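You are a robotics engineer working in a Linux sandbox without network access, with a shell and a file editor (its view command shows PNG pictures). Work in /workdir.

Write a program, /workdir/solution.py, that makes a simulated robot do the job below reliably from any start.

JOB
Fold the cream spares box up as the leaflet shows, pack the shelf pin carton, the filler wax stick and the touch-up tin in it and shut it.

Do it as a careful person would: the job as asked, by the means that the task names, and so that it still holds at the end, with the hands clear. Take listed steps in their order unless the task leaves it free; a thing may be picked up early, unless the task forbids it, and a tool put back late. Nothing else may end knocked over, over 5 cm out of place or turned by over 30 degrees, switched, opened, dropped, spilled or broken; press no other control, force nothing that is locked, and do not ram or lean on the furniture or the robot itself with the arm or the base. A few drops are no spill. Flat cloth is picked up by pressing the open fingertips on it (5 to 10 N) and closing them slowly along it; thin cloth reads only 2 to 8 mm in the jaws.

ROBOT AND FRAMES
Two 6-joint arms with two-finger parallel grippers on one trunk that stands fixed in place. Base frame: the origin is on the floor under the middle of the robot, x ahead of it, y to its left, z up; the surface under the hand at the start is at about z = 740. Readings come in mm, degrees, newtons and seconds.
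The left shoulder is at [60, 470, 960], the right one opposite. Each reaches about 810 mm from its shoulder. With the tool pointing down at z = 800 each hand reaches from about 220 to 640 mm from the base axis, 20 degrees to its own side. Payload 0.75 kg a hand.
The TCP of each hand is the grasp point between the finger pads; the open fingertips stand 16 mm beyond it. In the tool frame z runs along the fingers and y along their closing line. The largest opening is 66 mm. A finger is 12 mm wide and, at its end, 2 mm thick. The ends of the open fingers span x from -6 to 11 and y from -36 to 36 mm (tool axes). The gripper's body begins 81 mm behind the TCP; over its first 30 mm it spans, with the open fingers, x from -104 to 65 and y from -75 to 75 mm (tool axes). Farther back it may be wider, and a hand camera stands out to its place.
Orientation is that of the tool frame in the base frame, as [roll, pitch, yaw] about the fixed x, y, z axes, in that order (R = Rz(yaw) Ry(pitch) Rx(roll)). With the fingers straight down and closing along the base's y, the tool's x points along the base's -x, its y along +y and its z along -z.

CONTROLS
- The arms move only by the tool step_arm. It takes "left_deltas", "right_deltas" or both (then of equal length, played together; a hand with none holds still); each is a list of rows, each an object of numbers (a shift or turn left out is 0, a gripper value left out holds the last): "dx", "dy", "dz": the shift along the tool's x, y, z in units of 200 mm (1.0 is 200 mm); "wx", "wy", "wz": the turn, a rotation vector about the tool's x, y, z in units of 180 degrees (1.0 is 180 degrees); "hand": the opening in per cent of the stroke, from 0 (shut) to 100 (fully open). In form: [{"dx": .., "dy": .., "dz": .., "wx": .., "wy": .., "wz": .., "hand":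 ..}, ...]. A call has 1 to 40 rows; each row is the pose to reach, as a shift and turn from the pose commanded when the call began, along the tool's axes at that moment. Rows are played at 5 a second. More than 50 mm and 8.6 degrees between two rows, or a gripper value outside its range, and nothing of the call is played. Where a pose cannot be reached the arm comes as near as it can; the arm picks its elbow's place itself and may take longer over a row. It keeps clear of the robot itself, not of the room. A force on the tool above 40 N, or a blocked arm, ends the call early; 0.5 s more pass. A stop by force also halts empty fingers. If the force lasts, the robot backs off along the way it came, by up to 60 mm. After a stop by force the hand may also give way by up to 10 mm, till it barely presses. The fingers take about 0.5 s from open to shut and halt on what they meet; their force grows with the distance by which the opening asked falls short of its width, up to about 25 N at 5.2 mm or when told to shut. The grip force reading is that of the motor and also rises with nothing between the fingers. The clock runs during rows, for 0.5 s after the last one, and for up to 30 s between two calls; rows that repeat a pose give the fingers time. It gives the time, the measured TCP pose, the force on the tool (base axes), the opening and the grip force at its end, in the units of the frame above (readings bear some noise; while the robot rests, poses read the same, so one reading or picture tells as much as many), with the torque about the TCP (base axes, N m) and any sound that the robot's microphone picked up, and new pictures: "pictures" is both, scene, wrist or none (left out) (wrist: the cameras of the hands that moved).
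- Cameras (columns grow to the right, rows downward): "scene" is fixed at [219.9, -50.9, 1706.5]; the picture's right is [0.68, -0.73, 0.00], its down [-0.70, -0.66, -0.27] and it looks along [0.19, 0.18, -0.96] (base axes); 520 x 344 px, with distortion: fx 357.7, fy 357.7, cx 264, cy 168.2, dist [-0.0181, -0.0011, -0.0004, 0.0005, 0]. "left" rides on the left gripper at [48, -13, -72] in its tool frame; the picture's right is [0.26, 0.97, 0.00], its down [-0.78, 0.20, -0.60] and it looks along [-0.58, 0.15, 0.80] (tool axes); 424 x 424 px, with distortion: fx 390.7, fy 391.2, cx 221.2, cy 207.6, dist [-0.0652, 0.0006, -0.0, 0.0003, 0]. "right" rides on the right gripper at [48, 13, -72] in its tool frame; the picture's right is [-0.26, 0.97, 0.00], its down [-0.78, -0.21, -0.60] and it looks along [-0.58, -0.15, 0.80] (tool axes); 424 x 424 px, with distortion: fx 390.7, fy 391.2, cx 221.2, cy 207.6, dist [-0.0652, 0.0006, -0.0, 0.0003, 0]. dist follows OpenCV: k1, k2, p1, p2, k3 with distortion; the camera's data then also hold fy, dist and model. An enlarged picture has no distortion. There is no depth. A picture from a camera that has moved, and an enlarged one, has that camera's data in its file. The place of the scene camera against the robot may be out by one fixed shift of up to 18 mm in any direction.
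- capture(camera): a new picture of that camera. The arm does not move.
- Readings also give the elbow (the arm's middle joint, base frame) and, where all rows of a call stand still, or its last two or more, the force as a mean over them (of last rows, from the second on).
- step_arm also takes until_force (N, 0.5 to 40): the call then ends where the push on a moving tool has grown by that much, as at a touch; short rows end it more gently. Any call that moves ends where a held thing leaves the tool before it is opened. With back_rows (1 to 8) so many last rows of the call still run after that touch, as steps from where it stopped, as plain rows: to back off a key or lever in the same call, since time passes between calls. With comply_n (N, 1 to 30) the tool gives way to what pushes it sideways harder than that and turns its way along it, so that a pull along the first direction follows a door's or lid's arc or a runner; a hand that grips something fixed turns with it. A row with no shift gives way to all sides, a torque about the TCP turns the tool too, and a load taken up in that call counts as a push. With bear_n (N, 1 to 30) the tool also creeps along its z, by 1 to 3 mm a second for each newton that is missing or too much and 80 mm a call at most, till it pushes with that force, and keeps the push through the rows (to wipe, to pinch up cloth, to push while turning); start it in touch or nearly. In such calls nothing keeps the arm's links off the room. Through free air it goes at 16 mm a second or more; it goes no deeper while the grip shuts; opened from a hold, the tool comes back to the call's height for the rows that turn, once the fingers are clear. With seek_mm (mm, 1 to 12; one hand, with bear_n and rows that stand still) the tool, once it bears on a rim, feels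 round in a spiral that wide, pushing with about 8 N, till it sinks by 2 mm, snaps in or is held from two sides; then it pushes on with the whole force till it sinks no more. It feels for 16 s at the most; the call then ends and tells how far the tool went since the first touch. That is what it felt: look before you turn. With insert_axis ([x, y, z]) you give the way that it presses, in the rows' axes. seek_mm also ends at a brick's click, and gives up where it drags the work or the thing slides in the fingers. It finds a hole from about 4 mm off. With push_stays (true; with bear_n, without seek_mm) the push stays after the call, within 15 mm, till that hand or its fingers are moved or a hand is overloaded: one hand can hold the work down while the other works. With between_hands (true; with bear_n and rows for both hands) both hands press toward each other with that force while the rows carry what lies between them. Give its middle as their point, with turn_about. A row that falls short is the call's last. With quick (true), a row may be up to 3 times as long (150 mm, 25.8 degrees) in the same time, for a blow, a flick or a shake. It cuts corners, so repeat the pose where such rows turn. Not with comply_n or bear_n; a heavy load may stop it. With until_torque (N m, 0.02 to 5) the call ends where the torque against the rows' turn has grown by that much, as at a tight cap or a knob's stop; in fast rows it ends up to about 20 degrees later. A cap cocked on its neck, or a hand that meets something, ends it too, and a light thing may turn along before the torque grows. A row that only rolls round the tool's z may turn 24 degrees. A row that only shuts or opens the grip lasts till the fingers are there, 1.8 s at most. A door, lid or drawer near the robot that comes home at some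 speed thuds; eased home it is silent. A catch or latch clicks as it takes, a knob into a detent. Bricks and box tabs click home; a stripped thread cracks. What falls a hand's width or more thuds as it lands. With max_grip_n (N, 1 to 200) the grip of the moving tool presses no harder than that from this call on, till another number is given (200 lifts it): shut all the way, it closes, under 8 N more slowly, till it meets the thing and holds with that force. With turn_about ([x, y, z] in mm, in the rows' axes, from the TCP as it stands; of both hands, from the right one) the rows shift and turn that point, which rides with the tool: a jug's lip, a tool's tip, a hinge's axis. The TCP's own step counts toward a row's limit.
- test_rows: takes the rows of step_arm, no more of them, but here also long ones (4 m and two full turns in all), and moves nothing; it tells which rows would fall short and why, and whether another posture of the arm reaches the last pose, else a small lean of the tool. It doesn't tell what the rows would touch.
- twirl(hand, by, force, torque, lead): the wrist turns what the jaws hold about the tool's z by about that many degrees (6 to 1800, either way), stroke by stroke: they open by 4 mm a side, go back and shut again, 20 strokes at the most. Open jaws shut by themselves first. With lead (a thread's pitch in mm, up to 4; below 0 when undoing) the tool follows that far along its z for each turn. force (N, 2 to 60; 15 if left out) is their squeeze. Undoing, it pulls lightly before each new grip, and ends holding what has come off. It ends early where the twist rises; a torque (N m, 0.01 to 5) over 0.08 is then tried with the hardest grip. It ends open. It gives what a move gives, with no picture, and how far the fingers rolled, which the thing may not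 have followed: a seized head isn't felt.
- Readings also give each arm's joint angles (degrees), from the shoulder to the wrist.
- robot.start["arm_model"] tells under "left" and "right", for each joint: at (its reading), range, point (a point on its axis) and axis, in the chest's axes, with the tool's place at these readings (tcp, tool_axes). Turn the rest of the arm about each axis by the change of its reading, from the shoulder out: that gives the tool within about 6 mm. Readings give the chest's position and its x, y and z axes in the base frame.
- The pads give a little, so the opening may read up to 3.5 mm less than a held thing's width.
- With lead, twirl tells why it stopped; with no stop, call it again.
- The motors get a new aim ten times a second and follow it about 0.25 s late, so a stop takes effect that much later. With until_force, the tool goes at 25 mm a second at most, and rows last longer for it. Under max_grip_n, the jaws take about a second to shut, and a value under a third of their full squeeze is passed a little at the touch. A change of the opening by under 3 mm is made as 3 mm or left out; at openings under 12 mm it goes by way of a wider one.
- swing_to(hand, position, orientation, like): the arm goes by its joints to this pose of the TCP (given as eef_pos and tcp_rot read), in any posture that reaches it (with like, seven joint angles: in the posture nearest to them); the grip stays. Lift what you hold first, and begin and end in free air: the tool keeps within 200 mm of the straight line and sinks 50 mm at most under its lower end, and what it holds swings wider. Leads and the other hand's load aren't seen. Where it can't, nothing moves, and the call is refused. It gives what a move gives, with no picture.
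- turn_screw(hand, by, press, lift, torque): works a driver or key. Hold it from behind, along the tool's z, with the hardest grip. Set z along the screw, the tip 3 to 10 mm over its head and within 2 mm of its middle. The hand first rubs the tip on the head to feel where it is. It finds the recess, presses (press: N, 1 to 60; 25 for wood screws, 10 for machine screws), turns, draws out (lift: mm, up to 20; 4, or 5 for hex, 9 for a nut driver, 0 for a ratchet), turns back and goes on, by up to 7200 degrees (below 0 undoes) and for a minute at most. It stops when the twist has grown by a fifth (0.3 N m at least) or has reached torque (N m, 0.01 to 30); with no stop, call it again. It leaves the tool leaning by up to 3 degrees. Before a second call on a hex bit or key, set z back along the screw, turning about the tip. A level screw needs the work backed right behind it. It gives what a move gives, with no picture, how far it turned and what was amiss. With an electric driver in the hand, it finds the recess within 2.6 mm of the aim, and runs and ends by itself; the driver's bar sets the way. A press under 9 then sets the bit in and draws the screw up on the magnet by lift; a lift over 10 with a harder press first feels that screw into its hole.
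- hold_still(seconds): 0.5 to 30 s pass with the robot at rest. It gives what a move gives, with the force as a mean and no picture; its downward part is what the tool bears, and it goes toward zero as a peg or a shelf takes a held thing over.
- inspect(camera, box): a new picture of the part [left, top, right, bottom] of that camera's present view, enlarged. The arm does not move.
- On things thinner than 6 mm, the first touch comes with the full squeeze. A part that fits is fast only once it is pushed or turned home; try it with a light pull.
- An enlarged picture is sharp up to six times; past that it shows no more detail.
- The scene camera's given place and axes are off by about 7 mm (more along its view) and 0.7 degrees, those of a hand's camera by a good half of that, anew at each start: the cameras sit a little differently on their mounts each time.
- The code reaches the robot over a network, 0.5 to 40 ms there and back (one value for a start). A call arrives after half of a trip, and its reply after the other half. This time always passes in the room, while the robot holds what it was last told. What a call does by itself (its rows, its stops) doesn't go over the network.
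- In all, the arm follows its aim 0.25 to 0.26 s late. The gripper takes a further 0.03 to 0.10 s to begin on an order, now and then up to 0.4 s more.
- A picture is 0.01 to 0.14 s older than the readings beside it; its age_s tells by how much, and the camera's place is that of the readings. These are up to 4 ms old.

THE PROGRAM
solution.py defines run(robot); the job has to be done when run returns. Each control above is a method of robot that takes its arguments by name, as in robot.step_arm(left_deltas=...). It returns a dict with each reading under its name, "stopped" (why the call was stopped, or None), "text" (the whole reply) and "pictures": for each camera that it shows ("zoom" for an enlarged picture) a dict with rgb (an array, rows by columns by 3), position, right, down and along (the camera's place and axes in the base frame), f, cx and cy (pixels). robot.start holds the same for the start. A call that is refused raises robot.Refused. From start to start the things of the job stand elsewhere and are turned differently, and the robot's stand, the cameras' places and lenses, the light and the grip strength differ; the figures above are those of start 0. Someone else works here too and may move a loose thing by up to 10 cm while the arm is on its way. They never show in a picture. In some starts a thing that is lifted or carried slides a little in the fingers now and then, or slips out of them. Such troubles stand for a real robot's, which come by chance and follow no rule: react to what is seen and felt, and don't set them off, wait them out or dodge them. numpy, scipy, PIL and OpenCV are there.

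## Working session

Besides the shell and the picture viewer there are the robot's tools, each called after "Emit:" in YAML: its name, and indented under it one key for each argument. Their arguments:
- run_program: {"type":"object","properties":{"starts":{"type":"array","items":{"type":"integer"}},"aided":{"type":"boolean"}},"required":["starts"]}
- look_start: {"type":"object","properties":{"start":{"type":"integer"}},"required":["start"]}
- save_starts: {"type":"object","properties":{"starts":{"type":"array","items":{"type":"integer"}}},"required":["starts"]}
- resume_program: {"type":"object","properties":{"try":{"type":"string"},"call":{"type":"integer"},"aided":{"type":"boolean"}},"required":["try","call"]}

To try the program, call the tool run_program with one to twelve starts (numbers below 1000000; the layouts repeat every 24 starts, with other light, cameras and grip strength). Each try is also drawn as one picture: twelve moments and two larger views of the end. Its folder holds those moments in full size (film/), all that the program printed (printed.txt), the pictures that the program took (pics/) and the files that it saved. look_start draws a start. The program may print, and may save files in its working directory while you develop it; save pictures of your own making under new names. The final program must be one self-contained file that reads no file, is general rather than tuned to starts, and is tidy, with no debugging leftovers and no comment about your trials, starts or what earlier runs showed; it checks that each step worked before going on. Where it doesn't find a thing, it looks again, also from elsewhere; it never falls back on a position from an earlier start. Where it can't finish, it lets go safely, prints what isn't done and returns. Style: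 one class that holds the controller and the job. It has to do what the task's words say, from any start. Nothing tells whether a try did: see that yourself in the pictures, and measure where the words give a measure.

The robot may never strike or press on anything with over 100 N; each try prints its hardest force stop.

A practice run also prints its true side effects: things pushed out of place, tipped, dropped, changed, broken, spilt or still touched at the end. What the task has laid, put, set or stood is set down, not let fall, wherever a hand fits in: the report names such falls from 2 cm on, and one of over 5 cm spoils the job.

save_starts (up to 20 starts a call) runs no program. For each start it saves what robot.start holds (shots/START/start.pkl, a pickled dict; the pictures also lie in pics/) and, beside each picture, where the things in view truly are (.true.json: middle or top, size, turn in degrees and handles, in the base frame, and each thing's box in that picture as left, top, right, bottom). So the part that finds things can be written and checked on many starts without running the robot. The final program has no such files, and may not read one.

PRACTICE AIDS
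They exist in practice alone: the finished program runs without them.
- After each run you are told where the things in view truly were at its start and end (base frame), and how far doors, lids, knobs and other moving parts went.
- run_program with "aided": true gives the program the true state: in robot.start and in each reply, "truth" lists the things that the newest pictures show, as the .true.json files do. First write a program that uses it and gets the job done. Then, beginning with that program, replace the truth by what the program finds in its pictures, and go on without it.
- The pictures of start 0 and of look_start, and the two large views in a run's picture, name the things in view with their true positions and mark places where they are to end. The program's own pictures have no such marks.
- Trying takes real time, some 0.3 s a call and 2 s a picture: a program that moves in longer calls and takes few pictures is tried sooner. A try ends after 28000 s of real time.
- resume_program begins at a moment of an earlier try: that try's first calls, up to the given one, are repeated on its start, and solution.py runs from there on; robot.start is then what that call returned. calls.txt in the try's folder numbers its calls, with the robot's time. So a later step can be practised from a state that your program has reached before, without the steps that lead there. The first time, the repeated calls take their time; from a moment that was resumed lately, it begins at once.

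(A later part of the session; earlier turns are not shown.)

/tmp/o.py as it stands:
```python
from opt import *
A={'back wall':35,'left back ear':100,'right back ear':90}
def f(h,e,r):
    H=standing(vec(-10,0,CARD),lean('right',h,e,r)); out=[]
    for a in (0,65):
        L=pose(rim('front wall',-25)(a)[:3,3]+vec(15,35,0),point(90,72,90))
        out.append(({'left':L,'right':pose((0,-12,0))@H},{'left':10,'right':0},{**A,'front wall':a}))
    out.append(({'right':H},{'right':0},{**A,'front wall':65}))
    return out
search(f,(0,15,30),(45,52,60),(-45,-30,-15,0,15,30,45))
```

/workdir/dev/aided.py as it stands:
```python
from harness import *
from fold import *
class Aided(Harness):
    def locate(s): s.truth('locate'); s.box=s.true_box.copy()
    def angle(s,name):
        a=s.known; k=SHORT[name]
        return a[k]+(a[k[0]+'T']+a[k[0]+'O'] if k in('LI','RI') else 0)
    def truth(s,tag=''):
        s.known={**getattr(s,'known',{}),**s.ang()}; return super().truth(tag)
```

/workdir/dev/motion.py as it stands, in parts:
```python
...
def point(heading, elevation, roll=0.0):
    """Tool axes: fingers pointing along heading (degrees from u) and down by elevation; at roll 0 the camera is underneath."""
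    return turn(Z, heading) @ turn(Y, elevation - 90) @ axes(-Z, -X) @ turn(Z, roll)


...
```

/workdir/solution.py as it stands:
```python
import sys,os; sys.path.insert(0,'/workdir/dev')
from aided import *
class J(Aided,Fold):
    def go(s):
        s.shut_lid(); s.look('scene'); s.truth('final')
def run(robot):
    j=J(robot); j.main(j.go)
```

View /workdir/runs/051_start18/film.png

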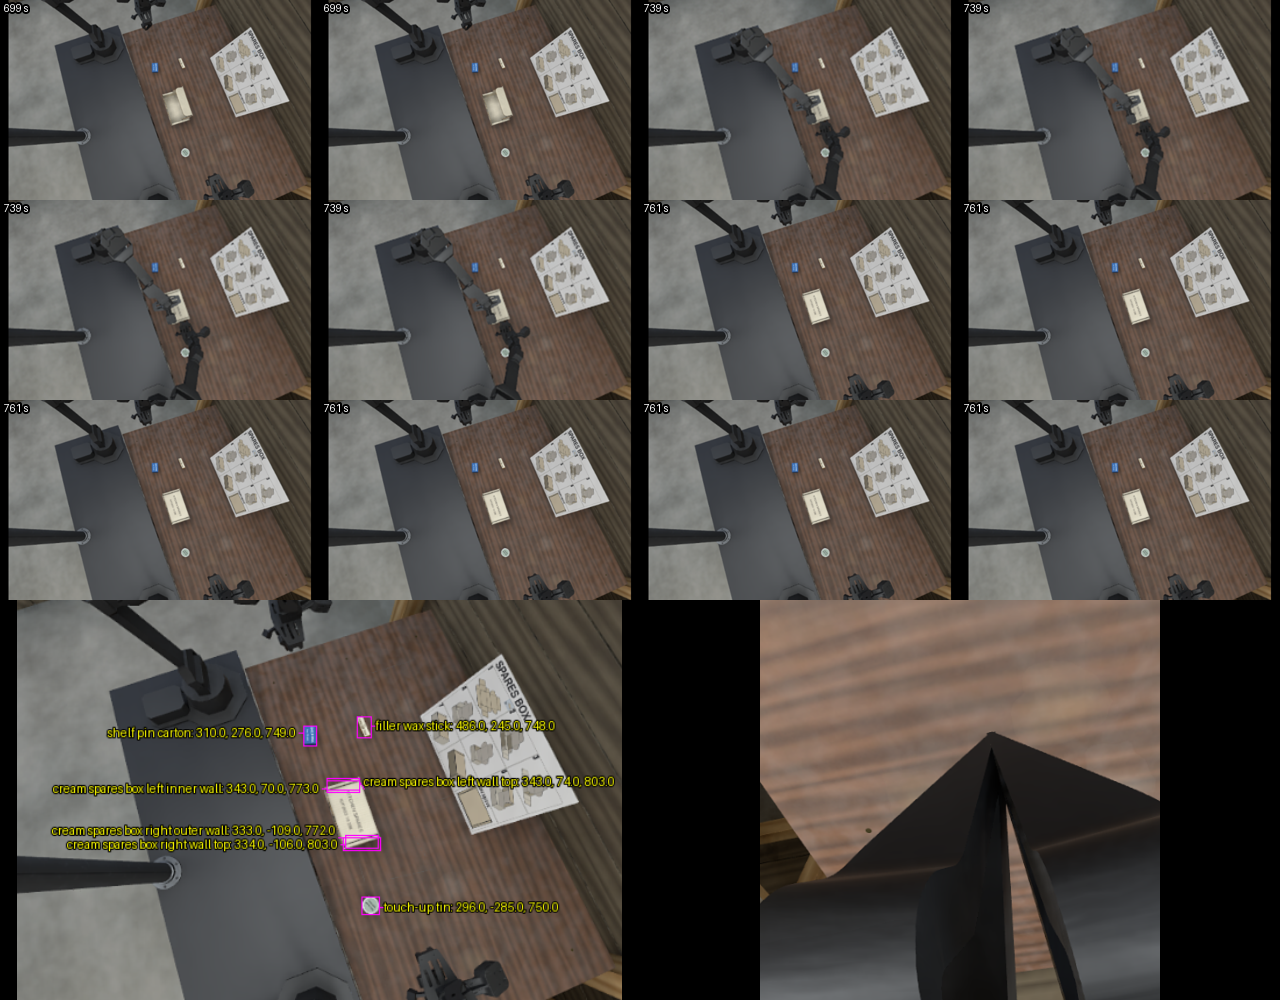

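```bash
cd /workdir && cat dev/clear.py dev/cl.py dev/opt.py dev/o.py dev/l.sh dev/mont.py; grep -n "def true_box" -A25 dev/lib.py; ls tmp shots/0 shots/0/pics; tail -30 runs/051_start18/log.txt | cut -c1-220
```

```text
"""Rough clearance check (dev only)."""
from model import *
from scipy.spatial import cKDTree
def _box(lo,hi,step=9):
    g=[np.linspace(a,b,max(2,int((b-a)/step)+1)) for a,b in zip(lo,hi)]
    P=np.stack(np.meshgrid(*g,indexing='ij'),-1).reshape(-1,3)
    return P[(np.isclose(P,lo)|np.isclose(P,hi)).any(1)]-TIP[:3,3]
BODY={'rail':_box((-18,-75,-111),(18,75,-81)),'d405':_box((-104,-23,-125),(-18,23,-81)),'cam':_box((18,-28,-111),(65,28,-72)),'wrist':_box((-28,-28,-215),(28,28,-111))}
def parts(opening):
    f=[]
    for d in np.arange(14,98,7.):
        e=min(d,55)
        for s in(-1,1):
            for a in(-1,0,1):
                for o in(0,1):
                    p=finger_corner(opening,s,e,a,o); p[2]=16.5-d; f.append(p-TIP[:3,3])
    f=np.array(f)
    return {**BODY,'finger':f[f[:,2]<-30]}
def _panel_pts(n):
    o=PANELS[n][2]; x,y=np.meshgrid(np.arange(o[:,0].min(),o[:,0].max(),5.),np.arange(o[:,1].min(),o[:,1].max(),5.))
    P=np.c_[x.ravel(),y.ravel(),0*x.ravel()]; P=P[within(o,P)]
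    return np.vstack([P]+[np.linspace(a,b,int(norm(b-a)/4)+2) for a,b in zip(o,np.roll(o,-1,0))])
PP={n:_panel_pts(n) for n in PANELS}
import functools
names=[n for n in PANELS for _ in PP[n]]
@functools.lru_cache(200)
def _tree(a): return cKDTree(np.vstack([apply(panel_pose(n,dict(a)),PP[n]) for n in PANELS]))
parts=functools.lru_cache(200)(parts)
def clearances(tips,grips,angles,box=None,limit=8):
    """tips in the box frame"""
    T=_tree(tuple(sorted(angles.items())))
    G={h:{k:apply(tips[h],p) for k,p in parts(grips[h]).items()} for h in tips}; out={}
    for h in G:
        for k,p in G[h].items():
            d,i=T.query(p,distance_upper_bound=45); j=d.argmin(); out[f'{h[0]}.{k}-{names[i[j]%len(names)]}']=d[j]-1.4
            out[f'{h[0]}.{k}-table']=p[:,2].min()
        if box is not None:
            out[f'{h[0]}.reach']=600-stretch(h,box@tips[h]@inv(TIP))
            q=solve(h,box@tips[h]@inv(TIP)); m=np.minimum(q-JOINT_LOW,JOINT_HIGH-q); out[f'{h[0]}.q{m.argmin()+1}']=2*m.min(); out[f'{h[0]}.sing']=q[4]-3
            P=apply(box,np.vstack(list(G[h].values()))); out[f'{h[0]}.plate']=np.maximum(P[:,0]-182,P[:,2]-840).min()
    if len(G)==2:
        for k,p in G['left'].items():
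            t=cKDTree(p)
            for m,q in G['right'].items(): out[f'l.{k}-r.{m}']=t.query(q,distance_upper_bound=45)[0].min()
    return {k:round(float(v)) for k,v in out.items() if v<limit}
import sys,glob,pickle
from clear import *
run=sorted(glob.glob(f'/workdir/runs/{sys.argv[1] if len(sys.argv)>1 else ""}*'))[-1]
for m in pickle.load(open(run+'/moves.pkl','rb')):
    N=max(len(p) for p in m['paths'].values()); out={}
    for i in sorted(set(np.linspace(1,N-1,min(N-1,6)).round().astype(int))):
        rows={h:p[min(i,len(p)-1)] for h,p in m['paths'].items()}; s=i/(N-1)
        ang={k:m['a0'].get(k,v)*(1-s)+v*s for k,v in m['a1'].items()}
        for k,v in clearances({h:inv(m['box'])@r[0] for h,r in rows.items()},{h:r[2] for h,r in rows.items()},ang,m['box'],5).items(): out[k]=min(v,out.get(k,99))
    if out: print(m['n'],out)
from clear import *
from motion import point,lean
import itertools
BOX=pose((390,0,740),turn(Z,-90))
def worst(cases,box=BOX,skip=()):
    out={}
    for tips,grips,ang in cases:
        for k,v in clearances(tips,grips,ang,box,40).items(): 
            if not any(x in k for x in skip): out[k]=min(v,out.get(k,99))
    return sorted(out.items(),key=lambda x:x[1])[:5] or [('none',40)]
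def search(f,*ranges,n=5,box=BOX):
    R=[(worst(f(*p),box),p) for p in itertools.product(*ranges)]
    R.sort(key=lambda r:-r[0][0][1])
    for w,p in R[:n]: print(p,w)
def climb(f,lo,hi,n=500,box=BOX,skip=(),seed=0,show=2):
    rng=np.random.default_rng(seed); lo,hi=np.array(lo,float),np.array(hi,float); R=[]
    for i in range(n):
        p=rng.uniform(lo,hi) if i<n//3 else np.clip(R[rng.integers(6)][2]+rng.normal(size=len(lo))*(hi-lo)*0.12*(1.15-i/n),lo,hi)
        p=p.round(); w=worst(f(*p),box,skip); R.append((sum(np.exp(-v/4) for _,v in w),w,p)); R.sort(key=lambda r:r[0])
    for _,w,p in R[:show]: print(p.astype(int).tolist(),w)
from opt import *
np.set_printoptions(precision=0,suppress=True)
A={'back wall':89,'front wall':89,'left back ear':90,'right back ear':90,'left front ear':90,'right front ear':90,**side_angles('left',90,180),**side_angles('right',90,180)}
B=pose((345,0,740),turn(Z,-90))
def tuck(K,e,s):
    F=panel_pose('tuck flap',{**A,'tuck flap':K})
    return pose(apply(F,(28,54,0)),F[:3,:3]@turn(Z,-e)@axes(-Y,s*X))
for e in (0,15):
  for s in (1,-1):
    for K in (0,60,115): print(e,s,K,tuck(K,e,s)[:3,3],solve('left',B@tuck(K,e,s)@inv(TIP)),worst([({'left':tuck(K,e,s)},{'left':3},{**A,'tuck flap':K})],B,('finger-tuck',))[:2])
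def wing(hand,W):
    F=panel_pose(hand+' lid wing',{**A,hand+' lid wing':W}); c=apply(F,(42,0,-1.4)); c[2]=114
    op=round(np.clip(56-c[1]+np.interp(W,(70,105),(20,0)),0,62))
    return pose(c+op/2*Y,lean(hand,0,28)),op
for W in (0,60,110,150): print(W,solve('left',B@wing('left',W)[0]@inv(TIP)))
def f(u,v,h,e,r):
    H=standing(vec(u,v,CARD),lean('right',h,e,r)); out=[]
    for K in (85,115): out.append(({'left':tuck(K,10,-1),'right':H},{'left':3,'right':0},{**A,'tuck flap':K,'lid':5}))
    for W,L in ((45,12),(110,0),(150,0)):
        T,op=wing('left',W); out.append(({'left':T,'right':H},{'left':op,'right':0},{**A,'tuck flap':66,'lid':L,'left lid wing':W,'right lid wing':92}))
    return out
climb(f,(-10,-24,-10,50,-100),(40,-5,70,75,150),n=300,box=B,skip=('l.finger-',),show=4)
#!/bin/bash
N=$(ls /workdir/runs | tail -1 | cut -c1-3); for D in $(ls -dv /workdir/runs/${3:-$N}_*); do echo == $D; grep -E "${2:-.}" $D/log.txt | cut -c1-${1:-220}; done
import sys,glob
from PIL import Image,ImageDraw
# mont.py run cols scale [ids...]  -> tmp/a.png
run=sorted(glob.glob(f'/workdir/runs/{sys.argv[1]}*'))[-1]; cols=int(sys.argv[2]); sc=float(sys.argv[3])
fs=sorted(f for f in glob.glob(run+'/pics/*.png') if '/000_' not in f)
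if len(sys.argv)>4:
    sel=[]
    for a in sys.argv[4:]:
        if ':' in a: sel+=fs[slice(*[int(x) if x else None for x in a.split(':')])]
        else: sel+=[f for f in fs if f.split('/')[-1].startswith(a.zfill(3)+'_')]
    fs=sel
ims=[Image.open(f).convert('RGB') for f in fs]
w=int(max(i.width for i in ims)*sc); h=int(max(i.height for i in ims)*sc)
W=Image.new('RGB',(w*cols,h*((len(ims)+cols-1)//cols)))
for k,(f,i) in enumerate(zip(fs,ims)):
    if i.width==i.height: i=i.rotate(180)
    i=i.point(lambda v:int(255*(v/255)**0.75))
    i=i.resize((int(i.width*sc),int(i.height*sc)),Image.LANCZOS); ImageDraw.Draw(i).text((3,3),f.split('/')[-1][:-4],fill=(0,255,0))
    W.paste(i,((k%cols)*w,(k//cols)*h))
W.save('/workdir/tmp/a.png'); print(run,len(ims),W.size)
19:def true_box(truth,flat=True):
20-    a=[];b=[]
21-    for t in truth:
22-        n=t['name'].replace('cream spares box','').strip()
23-        if n=='' : a.append((0,0)); b.append(t['centre'][:2]); z=t['foot_top_z'][0]; yaw=t['yaw']
24-        elif n in PIV and (flat or n in('back wall','front wall','left outer wall','right outer wall')): a.append(PIV[n]); b.append(t['pivot'][:2])
25-    a=np.array(a,float);b=np.array(b,float); a0=a-a.mean(0); b0=b-b.mean(0)
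26-    th=np.degrees(np.arctan2((a0[:,0]*b0[:,1]-a0[:,1]*b0[:,0]).sum(),(a0*b0).sum())) if len(a)>2 else yaw
27-    R=rot([0,0,1],th); p=b.mean(0)-R[:2,:2]@a.mean(0)
28-    return pose([p[0],p[1],740],R)
29-class Dev:
30-    def __init__(s,robot):
31-        s.r=robot; s.last=robot.start; s.f=open('log.txt','w'); s.n=0; s.rec=[]
32-        s.cmd={h:s.meas(h) for h in('left','right')} if 'left_eef_pos' in robot.start else {}
33-        s.B=np.eye(4); s.t0=time.time()
34-    def log(s,*a):
35-        np.set_printoptions(precision=1,suppress=True,linewidth=200)
36-        print(*a,file=s.f,flush=True)
37-    def call(s,name,**k):
38-        r=getattr(s.r,name)(**k); s.n+=1
39-        if 'left_eef_pos' in r: s.last=r
40-        if r.get('stopped'): s.log('STOPPED',r['stopped'])
41-        ex=[l for l in r['text'].split('\n') if not l.startswith(('left_','right_','chest','clock','taken')) and 'times; it has' not in l]
42-        if ex: s.log('  text:',ex)
43-        return r
44-    def meas(s,h): return pose(s.last[h+'_eef_pos'],Rot.from_euler('xyz',s.last[h+'_tcp_rot'],degrees=True).as_matrix())
shots/0:
pics
start.pkl

shots/0/pics:
000_left.json
000_left.png
000_left.true.json
000_right.json
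000_right.png
000_right.true.json
000_scene.json
000_scene.png
000_scene.true.json

tmp:
a.png
cal1.pkl
cal1.py
cal2.py
cal3.py
cal4.py
cams.pkl
lay.py
m0.png
m1.png
rect.png
rect.py
t.py
tab.py
[330 700s] resumed /workdir/runs/048_start18/ck_330_wings_700.0_317.pkl 700.0_317
[333 707s] TRUTH locate FW=90 LI=93 LT=86 LW=91 RO=90 RT=87 RW=88 TUCK=62 | box err [-4.1  1.8] -0.06 tilt 0 z 741.0
[333 707s] holder r tip [93.1 -2.9 63. ] err [-1.5 -1.2 -2.3] rot [ 0.  -0.   0.1] F [ 0.7 -1.2 22.9] w 0.0
[336 714s] TRUTH lid FW=90 LI=93 LT=86 LW=91 RO=90 RT=87 RW=88 TUCK=95 | box err [-0.  0.] 0.0 tilt 0 z 741.0
[336 714s] lid l tip [-19.3  46.3 172.6] err [ 0.7 -0.3  4.2] rot [ 0.3 -0.3 -0.1] F [2.4 1.6 5.4] w 44.1
[337 716s] TRUTH lid FW=90 LI=93 LT=86 LW=91 RO=90 RT=87 RW=88 TUCK=108 | box err [-0.  0.] 0.0 tilt 0 z 741.0
[337 716s] lid l tip [-18.4   4.7 143.6] err [ 1.6 -2.4  4.6] rot [ 0.2 -0.1 -0.1] F [5.7 4.4 6.2] w 32.4
[338 719s] TRUTH lid FW=90 LI=93 LT=86 LW=91 RO=90 RT=87 RW=88 TUCK=111 | box err [-0.  0.] 0.0 tilt 0 z 741.0
[338 719s] lid l tip [-16.9 -16.1 105.4] err [ 3.1 -4.3  0.2] rot [-0.  -0.1 -0.5] F [-4.6 -5.1  7.6] w 41.7
[339 720s] TRUTH lid FW=90 LI=93 LT=86 LW=91 RO=90 RT=87 RW=89 TUCK=113 | box err [-0.  0.] 0.0 tilt 0 z 741.0
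[339 720s] lid l tip [-17.3 -23.6  84.9] err [ 2.7 -2.6 -0.3] rot [-0.5 -0.3  0.1] F [8.6 1.8 1.4] w 41.3
[340 721s] TRUTH lid FW=90 LI=93 LT=86 LW=91 RO=90 RT=87 RW=89 TUCK=113 | box err [-0.  0.] 0.0 tilt 0 z 741.0
[340 721s] lid l tip [-17.2 -26.6  70. ] err [ 2.8 -2.6  1.1] rot [-0.1 -0.1 -0.2] F [ 1.2 -3.4 10.3] w 41.0
[341 724s] TRUTH tipped FW=89 LI=93 LT=86 LW=91 RO=90 RT=87 RW=89 TUCK=92 | box err [-0.  0.] 0.0 tilt 0 z 741.0
[341 724s] tipped l tip [-19.2 -31.8  66.6] err [ 0.8 -4.5 -5.6] rot [-0.4  0.4 -0.3] F [-7.1 -6.1  2.8] w 43.7
[342 725s] TRUTH let go FW=89 LI=93 LT=86 LW=91 RO=90 RT=87 RW=89 TUCK=92 | box err [-0.  0.] 0.0 tilt 0 z 742.0
[342 725s] TRUTH locate FW=89 LI=93 LT=86 LW=91 RO=90 RT=87 RW=89 TUCK=92 | box err [-0.  0.] 0.0 tilt 0 z 742.0
[344 728s] TRUTH pressed FW=89 LI=93 LT=86 LW=91 RO=90 RT=87 RW=89 TUCK=88 | box err [-0.  0.] 0.0 tilt 0 z 741.0
[344 728s] pressed l tip [-22.1 -37.9  59.5] err [-2.1 -2.9 -3.5] rot [-0.5  0.9  0.2] F [-1.  -0.6 15.8] w 0.0
[346 739s] TRUTH pressed FW=89 LI=93 LT=86 LW=91 RO=90 RT=87 RW=89 TUCK=88 | box err [-0.  0.] 0.0 tilt 0 z 741.0
[346 739s] pressed l tip [-22.2 -37.8  59.6] err [-2.2 -2.8 -3.4] rot [-0.2  0.9  0.2] F [-3.4 -3.  19.3] w 0.0
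[351 761s] TRUTH end LI=93 LT=86 LW=91 RO=90 RT=87 RW=89 | box err [-1.  -0.1] 0.06 tilt 0 z 741.0
[352 761s] TRUTH final LI=93 LT=86 RO=90 RT=87
[352 761s] real time 107.94
```

```bash
cd /workdir && python3 - <<'E'
import json,glob
for s in range(24):
    f=glob.glob(f'shots/{s}/pics/*scene*.true.json')[0]
    t=json.load(open(f))
    if s==0: print(json.dumps([x for x in (t if isinstance(t,list) else t['things']) if 'spares box ' not in x['name']])[:2500])
E
```

```text
[{"name": "cream spares box", "centre": [347.0, 104.0, 741.0], "size": [186.0, 108.0, 3.0], "yaw": -108.0, "tilt": 0, "foot_top_z": [740.0, 743.0], "box": [224, 154, 292, 231]}, {"name": "shelf pin carton", "centre": [427.0, 427.0, 749.0], "size": [62.0, 40.0, 18.0], "yaw": -161.0, "tilt": 0, "foot_top_z": [740.0, 758.0], "box": [186, 86, 207, 110]}, {"name": "filler wax stick", "centre": [529.0, 356.0, 748.0], "size": [72.0, 20.0, 17.0], "yaw": -90.0, "tilt": 0, "foot_top_z": [740.0, 757.0], "box": [227, 79, 249, 101]}, {"name": "touch-up tin", "centre": [528.0, -197.0, 750.0], "size": [49.0, 49.0, 20.0], "yaw": 102.0, "tilt": 0, "foot_top_z": [740.0, 759.0], "box": [377, 208, 398, 227]}]
```

```bash
cd /workdir && ls runs/002_start1/pics runs/004_start0/pics | head -40; python3 -c "
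from PIL import Image
for f in ['tmp/rect.png','tmp/m0.png','tmp/m1.png']: print(Image.open(f).size)"; cat runs/051_start18/printed.txt | tail; ls runs/051_start18
```

```text
runs/002_start1/pics:
000_left.json
000_left.png
000_right.json
000_right.png
000_scene.json
000_scene.png

runs/004_start0/pics:
000_left.json
000_left.png
000_right.json
000_right.png
000_scene.json
000_scene.png
003_left.json
003_left.png
004_scene.json
004_scene.png
005_zoom.json
005_zoom.png
006_zoom.json
006_zoom.png
007_zoom.json
007_zoom.png
008_zoom.json
008_zoom.png
009_zoom.json
009_zoom.png
(1500, 1320)
(1560, 1548)
(1560, 1548)
calls.txt
film
film.png
log.txt
moves.pkl
pics
printed.txt
rec.pkl
solution.py
```

```bash
cd /workdir && python3 - <<'E'
import json,glob
for s in range(24):
    f=glob.glob(f'shots/{s}/pics/*scene*.true.json')[0]
    t=json.load(open(f)); t=t if isinstance(t,list) else t['things']
    d={x['name']:x for x in t if 'spares box ' not in x['name']}
    print(s,' | '.join(f"{k.split()[-1]} {v['centre'][0]:.0f},{v['centre'][1]:.0f},{v['yaw']:.0f}" for k,v in d.items()))
E
```

```text
0 box 347,104,-108 | carton 427,427,-161 | stick 529,356,-90 | tin 528,-197,102
1 box 375,33,-123 | carton 594,129,63 | stick 305,233,97 | tin 497,-361,95
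2 box 359,-124,-93 | carton 513,173,-159 | stick 388,208,42 | tin 410,-448,-55
3 box 297,-77,-63 | carton 399,189,141 | stick 425,324,144 | tin 286,-371,-156
4 box 348,-81,-79 | carton 372,204,113 | stick 564,163,-163 | tin 463,-315,54
5 box 311,3,-81 | carton 371,315,-5 | stick 212,380,9 | tin 351,-403,-131
6 box 297,-8,-99 | carton 319,308,29 | stick 430,270,-95 | tin 326,-322,165
7 box 305,94,-114 | carton 244,304,172 | stick 560,355,170 | tin 458,-213,154
8 box 316,17,-114 | carton 359,287,-52 | stick 231,305,-169 | tin 399,-236,-118
9 box 229,44,-95 | carton 328,294,118 | stick 424,280,172 | tin 448,-238,-93
10 box 333,141,-110 | carton 327,438,164 | stick 455,389,-88 | tin 430,-120,-75
11 box 324,-60,-121 | carton 341,224,48 | stick 536,196,-148 | tin 240,-386,-81
12 box 302,36,-113 | carton 554,196,137 | stick 236,247,-5 | tin 301,-234,160
13 box 249,-5,-103 | carton 398,201,-136 | stick 388,337,40 | tin 356,-356,-173 | leaflet 695,-151,-89
14 box 332,31,-101 | carton 470,247,134 | stick 643,289,-113 | tin 561,-172,103
15 box 328,-24,-96 | carton 366,278,-131 | stick 473,204,13 | tin 400,-280,-66
16 box 379,48,-99 | carton 356,321,-143 | stick 278,464,107 | tin 565,-248,-10
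17 box 308,145,-68 | carton 466,371,169 | stick 572,372,31 | tin 354,-212,73
18 box 371,-6,-90 | carton 312,276,-107 | stick 486,245,90 | tin 296,-285,113
19 box 351,-137,-94 | carton 322,257,22 | stick 484,173,98 | tin 396,-415,165
20 box 246,10,-118 | carton 506,189,130 | stick 452,386,103 | tin 384,-285,-67
21 box 298,11,-67 | carton 244,342,-59 | stick 485,271,101 | tin 423,-237,-69
22 box 301,-66,-113 | carton 512,86,69 | stick 438,330,-161 | tin 255,-349,-15
23 box 315,25,-122 | carton 257,312,-82 | stick 343,335,14 | tin 301,-244,160
```

```bash
cd /workdir && python3 - <<'E'
from PIL import Image
for n in range(5,10): print(n,Image.open(f'runs/004_start0/pics/00{n}_zoom.png').size)
E
cat runs/004_start0/calls.txt | cut -c1-200
```

```text
5 (424, 424)
6 (424, 424)
7 (424, 424)
8 (424, 424)
9 (520, 347)
1 1.8 s swing_to
2 3.5 s swing_to
3 3.5 s capture
4 3.6 s capture
5 3.6 s inspect
6 3.7 s inspect
7 3.7 s inspect
8 3.7 s inspect
9 3.8 s inspect
```

View /workdir/runs/004_start0/pics/005_zoom.png

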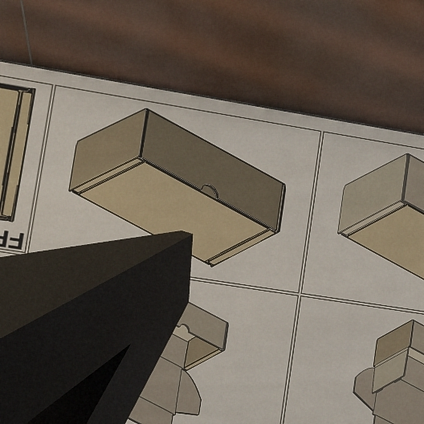

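```bash
cd /workdir && python3 - <<'E'
from PIL import Image
a=Image.open('runs/004_start0/pics/009_zoom.png').resize((1040,694),Image.LANCZOS)
b=Image.open('runs/004_start0/pics/003_left.png').rotate(180).resize((694,694),Image.LANCZOS)
W=Image.new('RGB',(1734,694)); W.paste(a,(0,0)); W.paste(b.point(lambda v:int(255*(v/255)**0.7)),(1040,0)); W.save('tmp/a.png')
E
```

```text
(no output)
```

View /workdir/tmp/a.png

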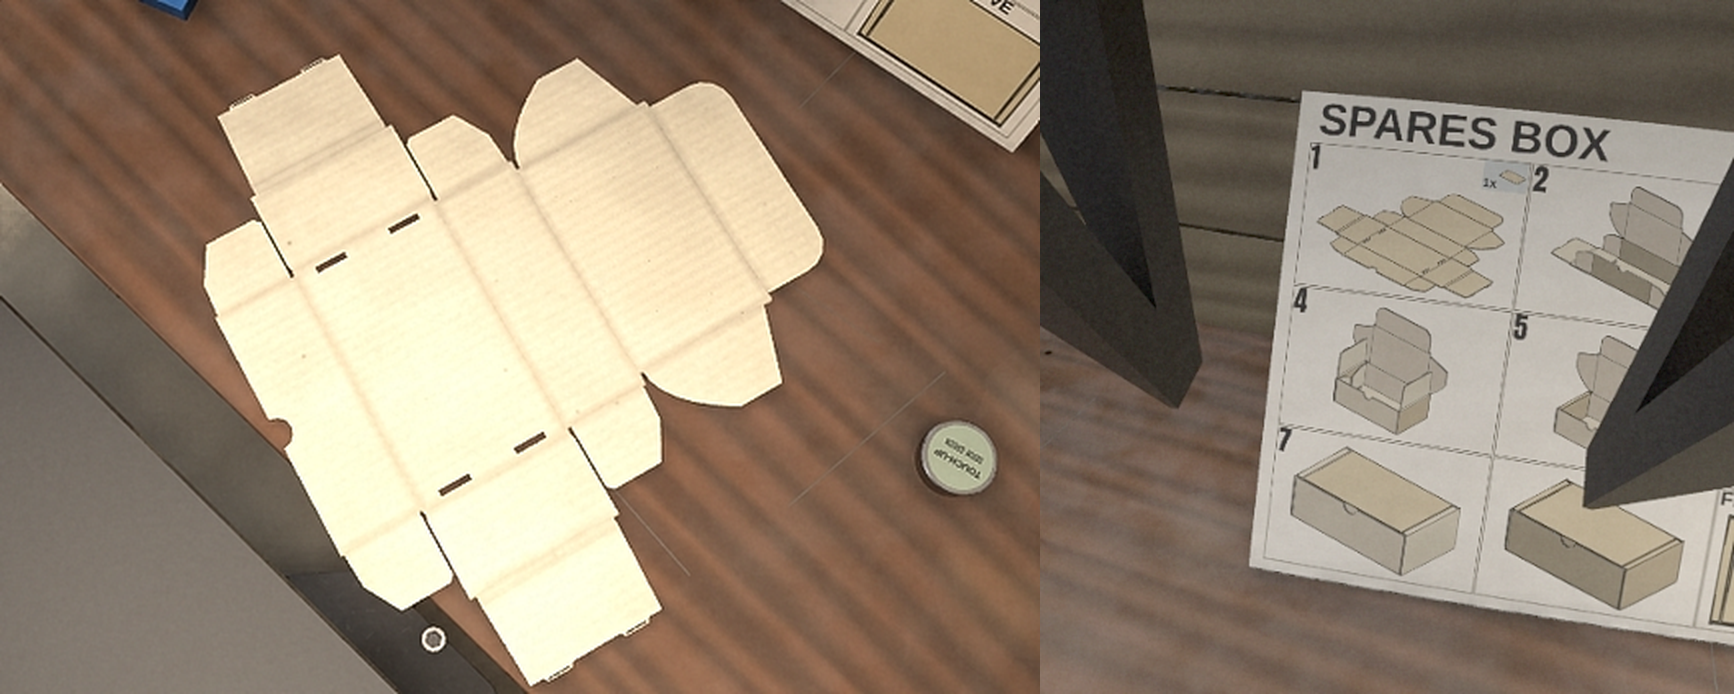

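```bash
cd /workdir && grep -h "drag_to" runs/*/solution.py | sort | uniq -c; grep -h -B1 -A14 "def go" runs/04[4-8]_start18/solution.py | grep -v "^def run\|j=J\|class J" | cut -c1-250; python3 - <<'E'
from PIL import Image
W=Image.new('RGB',(1560,1032))
for k,s in enumerate((1,5,9,11,13,14,16,20,22)):
    W.paste(Image.open(f'shots/{s}/pics/000_scene.png'),((k%3)*520,(k//3)*344))
W.save('tmp/a.png')
E
```

```text
      1         s.drag_to(290,(115,80)); s.locate()
      1         s.drag_to(385,(150,0)); s.locate(); s.checkpoint('drag')
      2         s.drag_to(395,(150,0)); s.locate(); s.checkpoint('drag')
      2         s.drag_to(400,(150,0)); s.locate()
      6         s.drag_to(410,(150,0)); s.locate()
    def go(s):
        s.crease_side('left'); s.locate(); s.checkpoint('sidea')
        s.unpress('right'); s.lift_back_wall(88,54); s.checkpoint('wall')
        s.roll_side('left'); s.shift('right',grip=30,push=0*Z); s.withdraw('left'); s.withdraw('right'); s.locate(); s.checkpoint('left')
--
    def go(s):
        s.roll_side('left'); s.shift('right',grip=30,push=0*Z); s.withdraw('left'); s.withdraw('right'); s.locate(); s.checkpoint('left')
        if s.angle('left inner wall')<260: return
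        s.crease_side('right'); s.roll_side('right'); s.withdraw('right'); s.withdraw('left'); s.locate(); s.checkpoint('sides')
--
    def go(s):
        s.roll_side('left'); s.shift('right',grip=30,push=0*Z); s.withdraw('left'); s.withdraw('right'); s.locate(); s.checkpoint('left')
        if s.angle('left inner wall')<260: return
        s.crease_side('right'); s.roll_side('right'); s.withdraw('right'); s.withdraw('left'); s.locate(); s.checkpoint('sides')
--
    def go(s):
        s.seat_side('left')
        s.crease_side('right'); s.checkpoint('righta'); s.roll_side('right'); s.withdraw('left'); s.locate(); s.seat_side('right'); s.withdraw('right');  s.locate(); s.checkpoint('sides')
--
    def go(s):
        s.hold_front_wall('right'); s.locate(); s.crease_tuck(); s.crease_wing('left'); s.leave_front_wall('right'); s.locate(); s.checkpoint('lwing')
        s.shift('left',(0,-110,0)); s.hold_front_wall('left'); s.locate(); s.crease_wing('right'); s.withdraw('right'); s.leave_front_wall('left'); s.locate(); s.checkpoint('wings')
```

View /workdir/tmp/a.png

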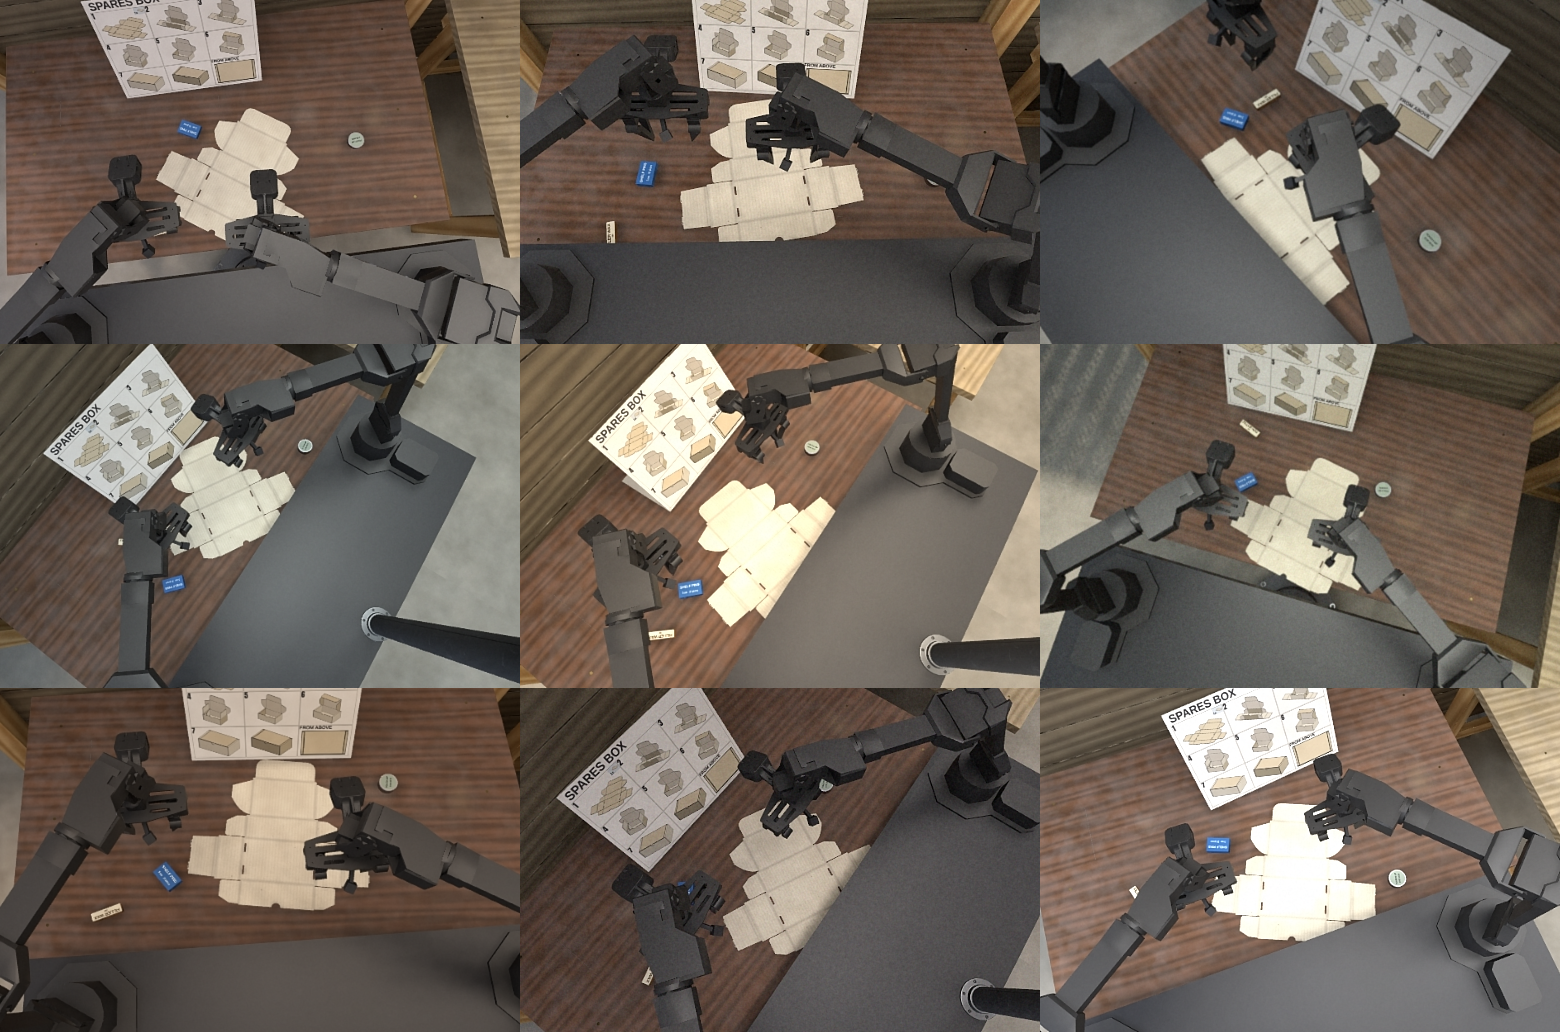

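```bash
cd /workdir && python3 - <<'E'
import pickle,numpy as np
for m in pickle.load(open('runs/047_start18/moves.pkl','rb')):
    if 'click' in m['read'].get('text',''): print({k:v for k,v in m['read'].items() if not k.startswith(('left_','right_','chest','text'))})
P=np.array([[*(p:=pickle.load(open(f'shots/{s}/start.pkl','rb'))['pictures']['scene'])['position'],p['f'],*p['rgb'].shape[:2]] for s in range(24)])
print(P.min(0),P.max(0)); print(P[:,:3].round().astype(int).tolist())
E
cat dev/vis.py | head -50; grep -h "TRUTH" runs/048_start18/log.txt | sed -E 's/ [LR](BE|FE|I|O|T)=[0-9]+//g' | cut -c1-150
```

```text
from lib import *
import cv2
from scipy.ndimage import map_coordinates
TH=2.8
HALF=[(0,-104.5),(5.5,-106),(9,-109.5),(10.7,-115),(91,-115),(91,-113.3),(115.5,-111.5),(140.3,-97.5),(140.3,-61),(136.5,-57.5),(136.5,-55.6),(155.5,-55.6),(155.5,-51.6),(220.7,-48.4),(220.7,-38.7),(223.7,-37),(223.7,-19.7),(220.7,-18),
(220.7,18),(223.7,19.7),(223.7,37),(220.7,38.7),(220.7,48.4),(155.5,51.6),(155.5,55.6),(136.5,55.6),(136.5,57.5),(140.3,61),(140.3,97.5),(115.5,111.5),(91,113.3),(91,119.5),(100,123.5),(108,129.5),(116.5,138),(125,149),(134.4,162.5),(134.4,195.3),(83,213.5),(83,220.3),(77.8,220.3),(77.8,253),(76.5,261),(71.5,269),(64,273.8),(56,275.2),(0,275.2)]
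OUT=np.array(HALF+[(-u,v) for u,v in HALF[-2:0:-1]])
def edge_points(step=3):
    P=[];N=[];I=[]
    polys=[OUT]+[np.array([(u-2.3,v-11.3),(u-2.3,v+11.3),(u+2.3,v+11.3),(u+2.3,v-11.3)]) for u in(-87,87) for v in(-28.3,28.3)]
    k=0
    for poly in polys:
      for a,b in zip(poly,np.roll(poly,-1,0)):
        L=np.linalg.norm(b-a); k+=1
        if L<7 or abs(a[0])>222: continue
        t=(b-a)/L; n=max(int((L-2)/step),1)
        for s in 1.5+(np.arange(n)+.5)/n*(L-3): P.append([*(a+t*s),TH]); N.append([t[1],-t[0],0]); I.append(k-1)
    return np.array(P),np.array(N),np.array(I)
EP,EN,EI=edge_points()
def upd(C,x): return C@pose(x[:3],Rot.from_rotvec(x[3:],degrees=True).as_matrix())
def fit_cam(p,C,fmask,dbg=None):
    g=p['rgb'][...,1].astype(np.float32); gs=cv2.GaussianBlur(g,(0,0),0.8); H,W=g.shape
    thr,_=cv2.threshold(gs[~fmask].astype(np.uint8),0,255,cv2.THRESH_OTSU); con=gs[(gs>thr)&~fmask].mean()-gs[(gs<=thr)&~fmask].mean()
    m=np.where(fmask,0,np.where(gs>thr,1,-1)).astype(np.float32); m=cv2.resize(m,None,fx=.25,fy=.25,interpolation=cv2.INTER_AREA)
    best=None
    for it in range(2):
      C0=C
      for roll in (-6,-3,0,3,6):
        C1=upd(C0,A(0,0,0,0,0,roll)); uv=project(p,C1,EP[EI<len(OUT)])/4+20
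        t=-np.ones((m.shape[0]+40,m.shape[1]+40),np.float32); cv2.fillPoly(t,[np.round(np.clip(uv,-2000,2000)).astype(np.int32)],1)
        sc=cv2.matchTemplate(t,m,cv2.TM_CCORR); _,v,_,loc=cv2.minMaxLoc(sc)
        if best is None or v>best: best=v; C=upd(C1,np.degrees(A(0,0,0,-(loc[1]-20)*4/p['f'],(loc[0]-20)*4/p['f'],0)))
    for rng in (30,20,12,8,5,3,3):
        uv=project(p,C,EP); tt=project(p,C,EP+np.cross([0,0,1],EN)*.5)-uv; n=np.c_[-tt[:,1],tt[:,0]]; n/=np.linalg.norm(n,axis=1)[:,None]
        n*=np.sign(((project(p,C,EP+EN*.5)-uv)*n).sum(1))[:,None]
        ok=(uv>3).all(1)&(uv[:,0]<W-4)&(uv[:,1]<H-4)&((EP-C[:3,3])@C[:3,2]>30)
        s=np.arange(-rng-1,rng+1.01,.5); q=uv[:,None]+s[None,:,None]*n[:,None]
        v=map_coordinates(gs,[q[...,1],q[...,0]],order=1,mode='nearest'); fm=map_coordinates(fmask.astype(np.uint8),[q[...,1],q[...,0]],order=0,cval=1)
        d=(v[:,:-2]-v[:,2:]); ss=s[1:-1]; d0=np.where(fm[:,1:-1]>0,0,d)
        k=np.clip((d0*(1-.5*np.abs(ss)/rng)).argmax(1),2,len(ss)-3); i=np.arange(len(k))
        k=k+np.stack([d[i,k-1],d[i,k],d[i,k+1]],1).argmax(1)-1
        a,b,c=d[i,k-1],d[i,k],d[i,k+1]; off=ss[k]+.5*np.clip(.5*(a-c)/(a-2*b+c-1e-6),-1,1); ok&=(d0[i,k]>con*.12)
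        tgt=(uv+off[:,None]*n)[ok]; P=EP[ok]; nn=n[ok]
        for j in range(4):
            f=lambda C:((project(p,C,P)-tgt)*nn).sum(1); r=f(C); J=np.stack([(f(upd(C,e*.01))-r)/.01 for e in np.eye(6)],1)
            w=1/(1+(r/max(rng/(3+2*j),.4))**2); Hh=J.T@(J*w[:,None]); C=upd(C,-np.linalg.solve(Hh+np.eye(6)*.02,J.T@(w*r)))
    return C,Hh,dict(n=ok.sum(),inl=(abs(r)<1).sum(),rms=np.sqrt(np.median(r**2))*1.48,r=r,ok=ok)
[285 594s] TRUTH locate BW=89 FW=90 LID=-1 | box err [-1.  -0.2] 0.24 tilt 0 z 741.0
[288 602s] TRUTH tuck gripped BW=89 FW=90 LID=-1 | box err [-0.  0.] 0.0 tilt 0 z 741.0
[289 606s] TRUTH tuck top BW=89 FW=90 LID=2 TUCK=109 | box err [0.2 0.1] -0.26 tilt 0 z 741.0
[292 618s] TRUTH tuck BW=90 FW=90 LID=1 | box err [0.2 0.1] -0.26 tilt 0 z 742.0
[295 625s] TRUTH wing BW=91 FW=91 LID=4 LW=15 | box err [0.2 0.1] -0.26 tilt 2 z 743.0
[296 627s] TRUTH wing BW=91 FW=91 LID=5 LW=51 | box err [0.2 0.1] -0.26 tilt 2 z 743.0
[297 628s] TRUTH wing BW=90 FW=90 LW=108 TUCK=62 | box err [0.7 0.1] -0.24 tilt 0 z 741.0
[298 630s] TRUTH wing BW=90 FW=90 LID=-1 LW=154 TUCK=62 | box err [0.7 0.1] -0.24 tilt 0 z 741.0
[301 642s] TRUTH wing done BW=90 FW=90 LID=-1 LW=91 | box err [0.7 0.1] -0.24 tilt 0 z 742.0
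[306 650s] TRUTH locate BW=90 FW=90 LID=-1 LW=91 TUCK=62 | box err [0.7 0.1] -0.26 tilt 0 z 741.0
[313 661s] TRUTH locate BW=90 FW=90 LW=91 | box err [27.6  0.2] 0.2 tilt 0 z 742.0
[316 668s] TRUTH wing BW=91 FW=91 LW=91 RW=16 | box err [ 0. -0.] -0.0 tilt 2 z 743.0
[317 669s] TRUTH wing BW=91 FW=91 LID=5 LW=91 RW=54 | box err [ 0.3 -0.4] -0.18 tilt 2 z 743.0
[318 671s] TRUTH wing FW=90 RW=109 TUCK=62 | box err [-0.2  0.4] -0.02 tilt 0 z 742.0
[319 673s] TRUTH wing BW=90 FW=90 RW=155 TUCK=62 | box err [-0.3  0.6] 0.38 tilt 0 z 742.0
[322 685s] TRUTH wing done BW=90 FW=90 LW=91 RW=88 | box err [-0.3  0.6] 0.38 tilt 0 z 742.0
[329 699s] TRUTH locate LW=91 RW=88 TUCK=62 | box err [-0.3  0.5] 0.51 tilt 0 z 741.0Traceback (most recent call last):
  File "<stdin>", line 3, in <module>
KeyError: 'read'
```

```bash
cd /workdir && python3 - <<'E'
import pickle,numpy as np
P=np.array([[*(p:=pickle.load(open(f'shots/{s}/start.pkl','rb'))['pictures']['scene'])['position'],p['f'],*p['rgb'].shape[:2]] for s in range(24)])
print(P.min(0),P.max(0)); print(P[:,:3].round().astype(int).tolist())
E
grep -h "click" runs/047_start18/log.txt | cut -c1-200; grep -h "TRUTH locate" runs/04[0147]_start18/log.txt runs/037_start18/log.txt | cut -c1-150
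```

```text
[ -23.1 -344.6 1674.8  276.7  344.   520. ] [ 281.7  261.8 2041.8  459.2  344.   520. ]
[[220, -51, 1706], [282, -74, 1776], [184, -229, 1705], [99, -175, 1742], [123, -84, 1728], [-23, -22, 1740], [-4, 56, 1695], [230, 68, 1755], [53, 55, 1676], [120, -174, 1675], [125, 199, 1743], [86, 100, 1729], [137, 145, 1693], [99, 189, 1734], [281, 0, 1757], [165, -246, 2042], [119, 109, 1769], [265, -61, 1720], [203, -134, 1743], [198, -345, 1718], [184, 207, 1739], [47, 175, 1718], [118, -37, 1815], [100, 262, 1734]]
[226 462s]   text: ['heard: click, click']
[261 546s]   text: ['heard: click, click']
[108 181s] TRUTH locate BW=35 LBE=83 RBE=90 | box err [ 0.4 -0.2] -0.02 tilt 0 z 741.0
[116 198s] TRUTH locate BW=35 FW=1 LBE=83 RBE=90 | box err [0.  0.6] -0.0 tilt 0 z 741.0
[124 216s] TRUTH locate BW=35 FW=30 LBE=83 RBE=90 | box err [-0.  -0.6] -0.0 tilt 0 z 741.0
[129 225s] TRUTH locate BW=34 FW=30 LBE=83 RBE=90 | box err [-0.4  0. ] 0.13 tilt 0 z 741.0
[142 262s] TRUTH locate BW=34 FW=88 LBE=83 LFE=-19 RBE=90 RFE=-19 | box err [-1.2  1. ] 0.0 tilt 0 z 742.0
[155 301s] TRUTH locate BW=34 FW=75 LBE=83 LFE=103 RBE=90 RFE=-19 | box err [ 1.6 -0. ] 0.59 tilt 0 z 741.0
[165 332s] TRUTH locate LBE=83 LFE=103 RBE=90 RFE=-20 | box err [-0.3  0.5] -0.01 tilt 0 z 742.0
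[142 262s] TRUTH locate BW=34 FW=88 LBE=83 LFE=-19 RBE=90 RFE=-19 | box err [-1.2  1. ] 0.0 tilt 0 z 741.0
[159 306s] TRUTH locate BW=34 FW=89 LBE=83 LFE=102 RBE=90 RFE=-19 | box err [1.5 4.6] -1.32 tilt 0 z 741.0
[173 342s] TRUTH locate LBE=83 LFE=102 RBE=90 RFE=99 | box err [0.3 0.2] 0.36 tilt 0 z 742.0
[181 353s] TRUTH locate LBE=83 LFE=102 RBE=89 RFE=99 | box err [-1.8  2.7] -0.84 tilt 0 z 741.0
[186 369s] TRUTH locate BW=34 FW=86 LBE=83 LFE=102 RBE=89 RFE=99 | box err [-0.3 -0. ] -0.0 tilt 0 z 741.0
[186 364s] TRUTH locate BW=34 FW=87 LBE=83 LFE=102 RBE=89 RFE=98 | box err [-0.3  0.2] -0.23 tilt 0 z 741.0
[194 382s] TRUTH locate BW=34 FW=87 LBE=83 LFE=102 LI=11 LO=1 LT=5 RBE=89 RFE=98 | box err [0. 0.] 0.0 tilt 0 z 741.0
[199 399s] TRUTH locate BW=34 FW=86 LBE=91 LFE=102 LI=12 LO=51 LT=8 RBE=89 RFE=98 | box err [0. 0.] 0.0 tilt 0 z 741.0
[238 485s] TRUTH locate BW=86 FW=88 LBE=89 LFE=90 LI=93 LID=-1 LO=90 LT=86 RFE=99 | box err [-1.9 -0.8] 0.26 tilt 0 z 741.0
[246 503s] TRUTH locate BW=86 FW=88 LBE=89 LFE=90 LI=93 LO=90 LT=86 RFE=99 RI=20 | box err [-0.  0.] 0.02 tilt 0 z 741.0
[254 528s] TRUTH locate BW=86 FW=88 LBE=89 LFE=90 LI=93 LO=90 LT=86 RI=21 RO=50 RT=1 | box err [ 0.  -0.2] -0.23 tilt 0 z 741.0
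[265 558s] TRUTH locate BW=89 FW=89 LFE=90 LI=93 LID=-1 RBE=90 RFE=90 RI=99 RO=90 RT=80 | box err [-0.   0.1] -0.12 tilt 0 z 741.0
[279 585s] TRUTH locate LBE=90 LFE=90 LI=93 LO=90 LT=86 RBE=90 RFE=90 RI=92 RO=90 RT=87 | box err [ 2.1 -0.8] -0.24 tilt 0 z 741.0
[95 160s] TRUTH locate BW=35 LBE=83 RBE=90 | box err [-0. -0.] -0.0 tilt 0 z 742.0
[108 181s] TRUTH locate BW=35 LBE=83 RBE=90 | box err [-0.   0.5] 0.11 tilt 0 z 741.0
[114 192s] TRUTH locate BW=35 FW=2 LBE=83 RBE=90 | box err [0. 0.] 0.0 tilt 0 z 741.0
[122 209s] TRUTH locate BW=35 FW=4 LBE=83 RBE=90 | box err [0.  0.2] -0.23 tilt 0 z 741.0
[128 219s] TRUTH locate BW=35 FW=31 LBE=83 RBE=90 | box err [-0.2  0. ] 0.0 tilt 0 z 741.0
[136 237s] TRUTH locate BW=34 FW=20 LBE=83 RBE=90 | box err [2.5 4.8] -0.37 tilt 0 z 741.0
[142 247s] TRUTH locate BW=34 FW=33 LBE=83 RBE=90 | box err [1.6 3.2] -0.36 tilt 0 z 741.0
```

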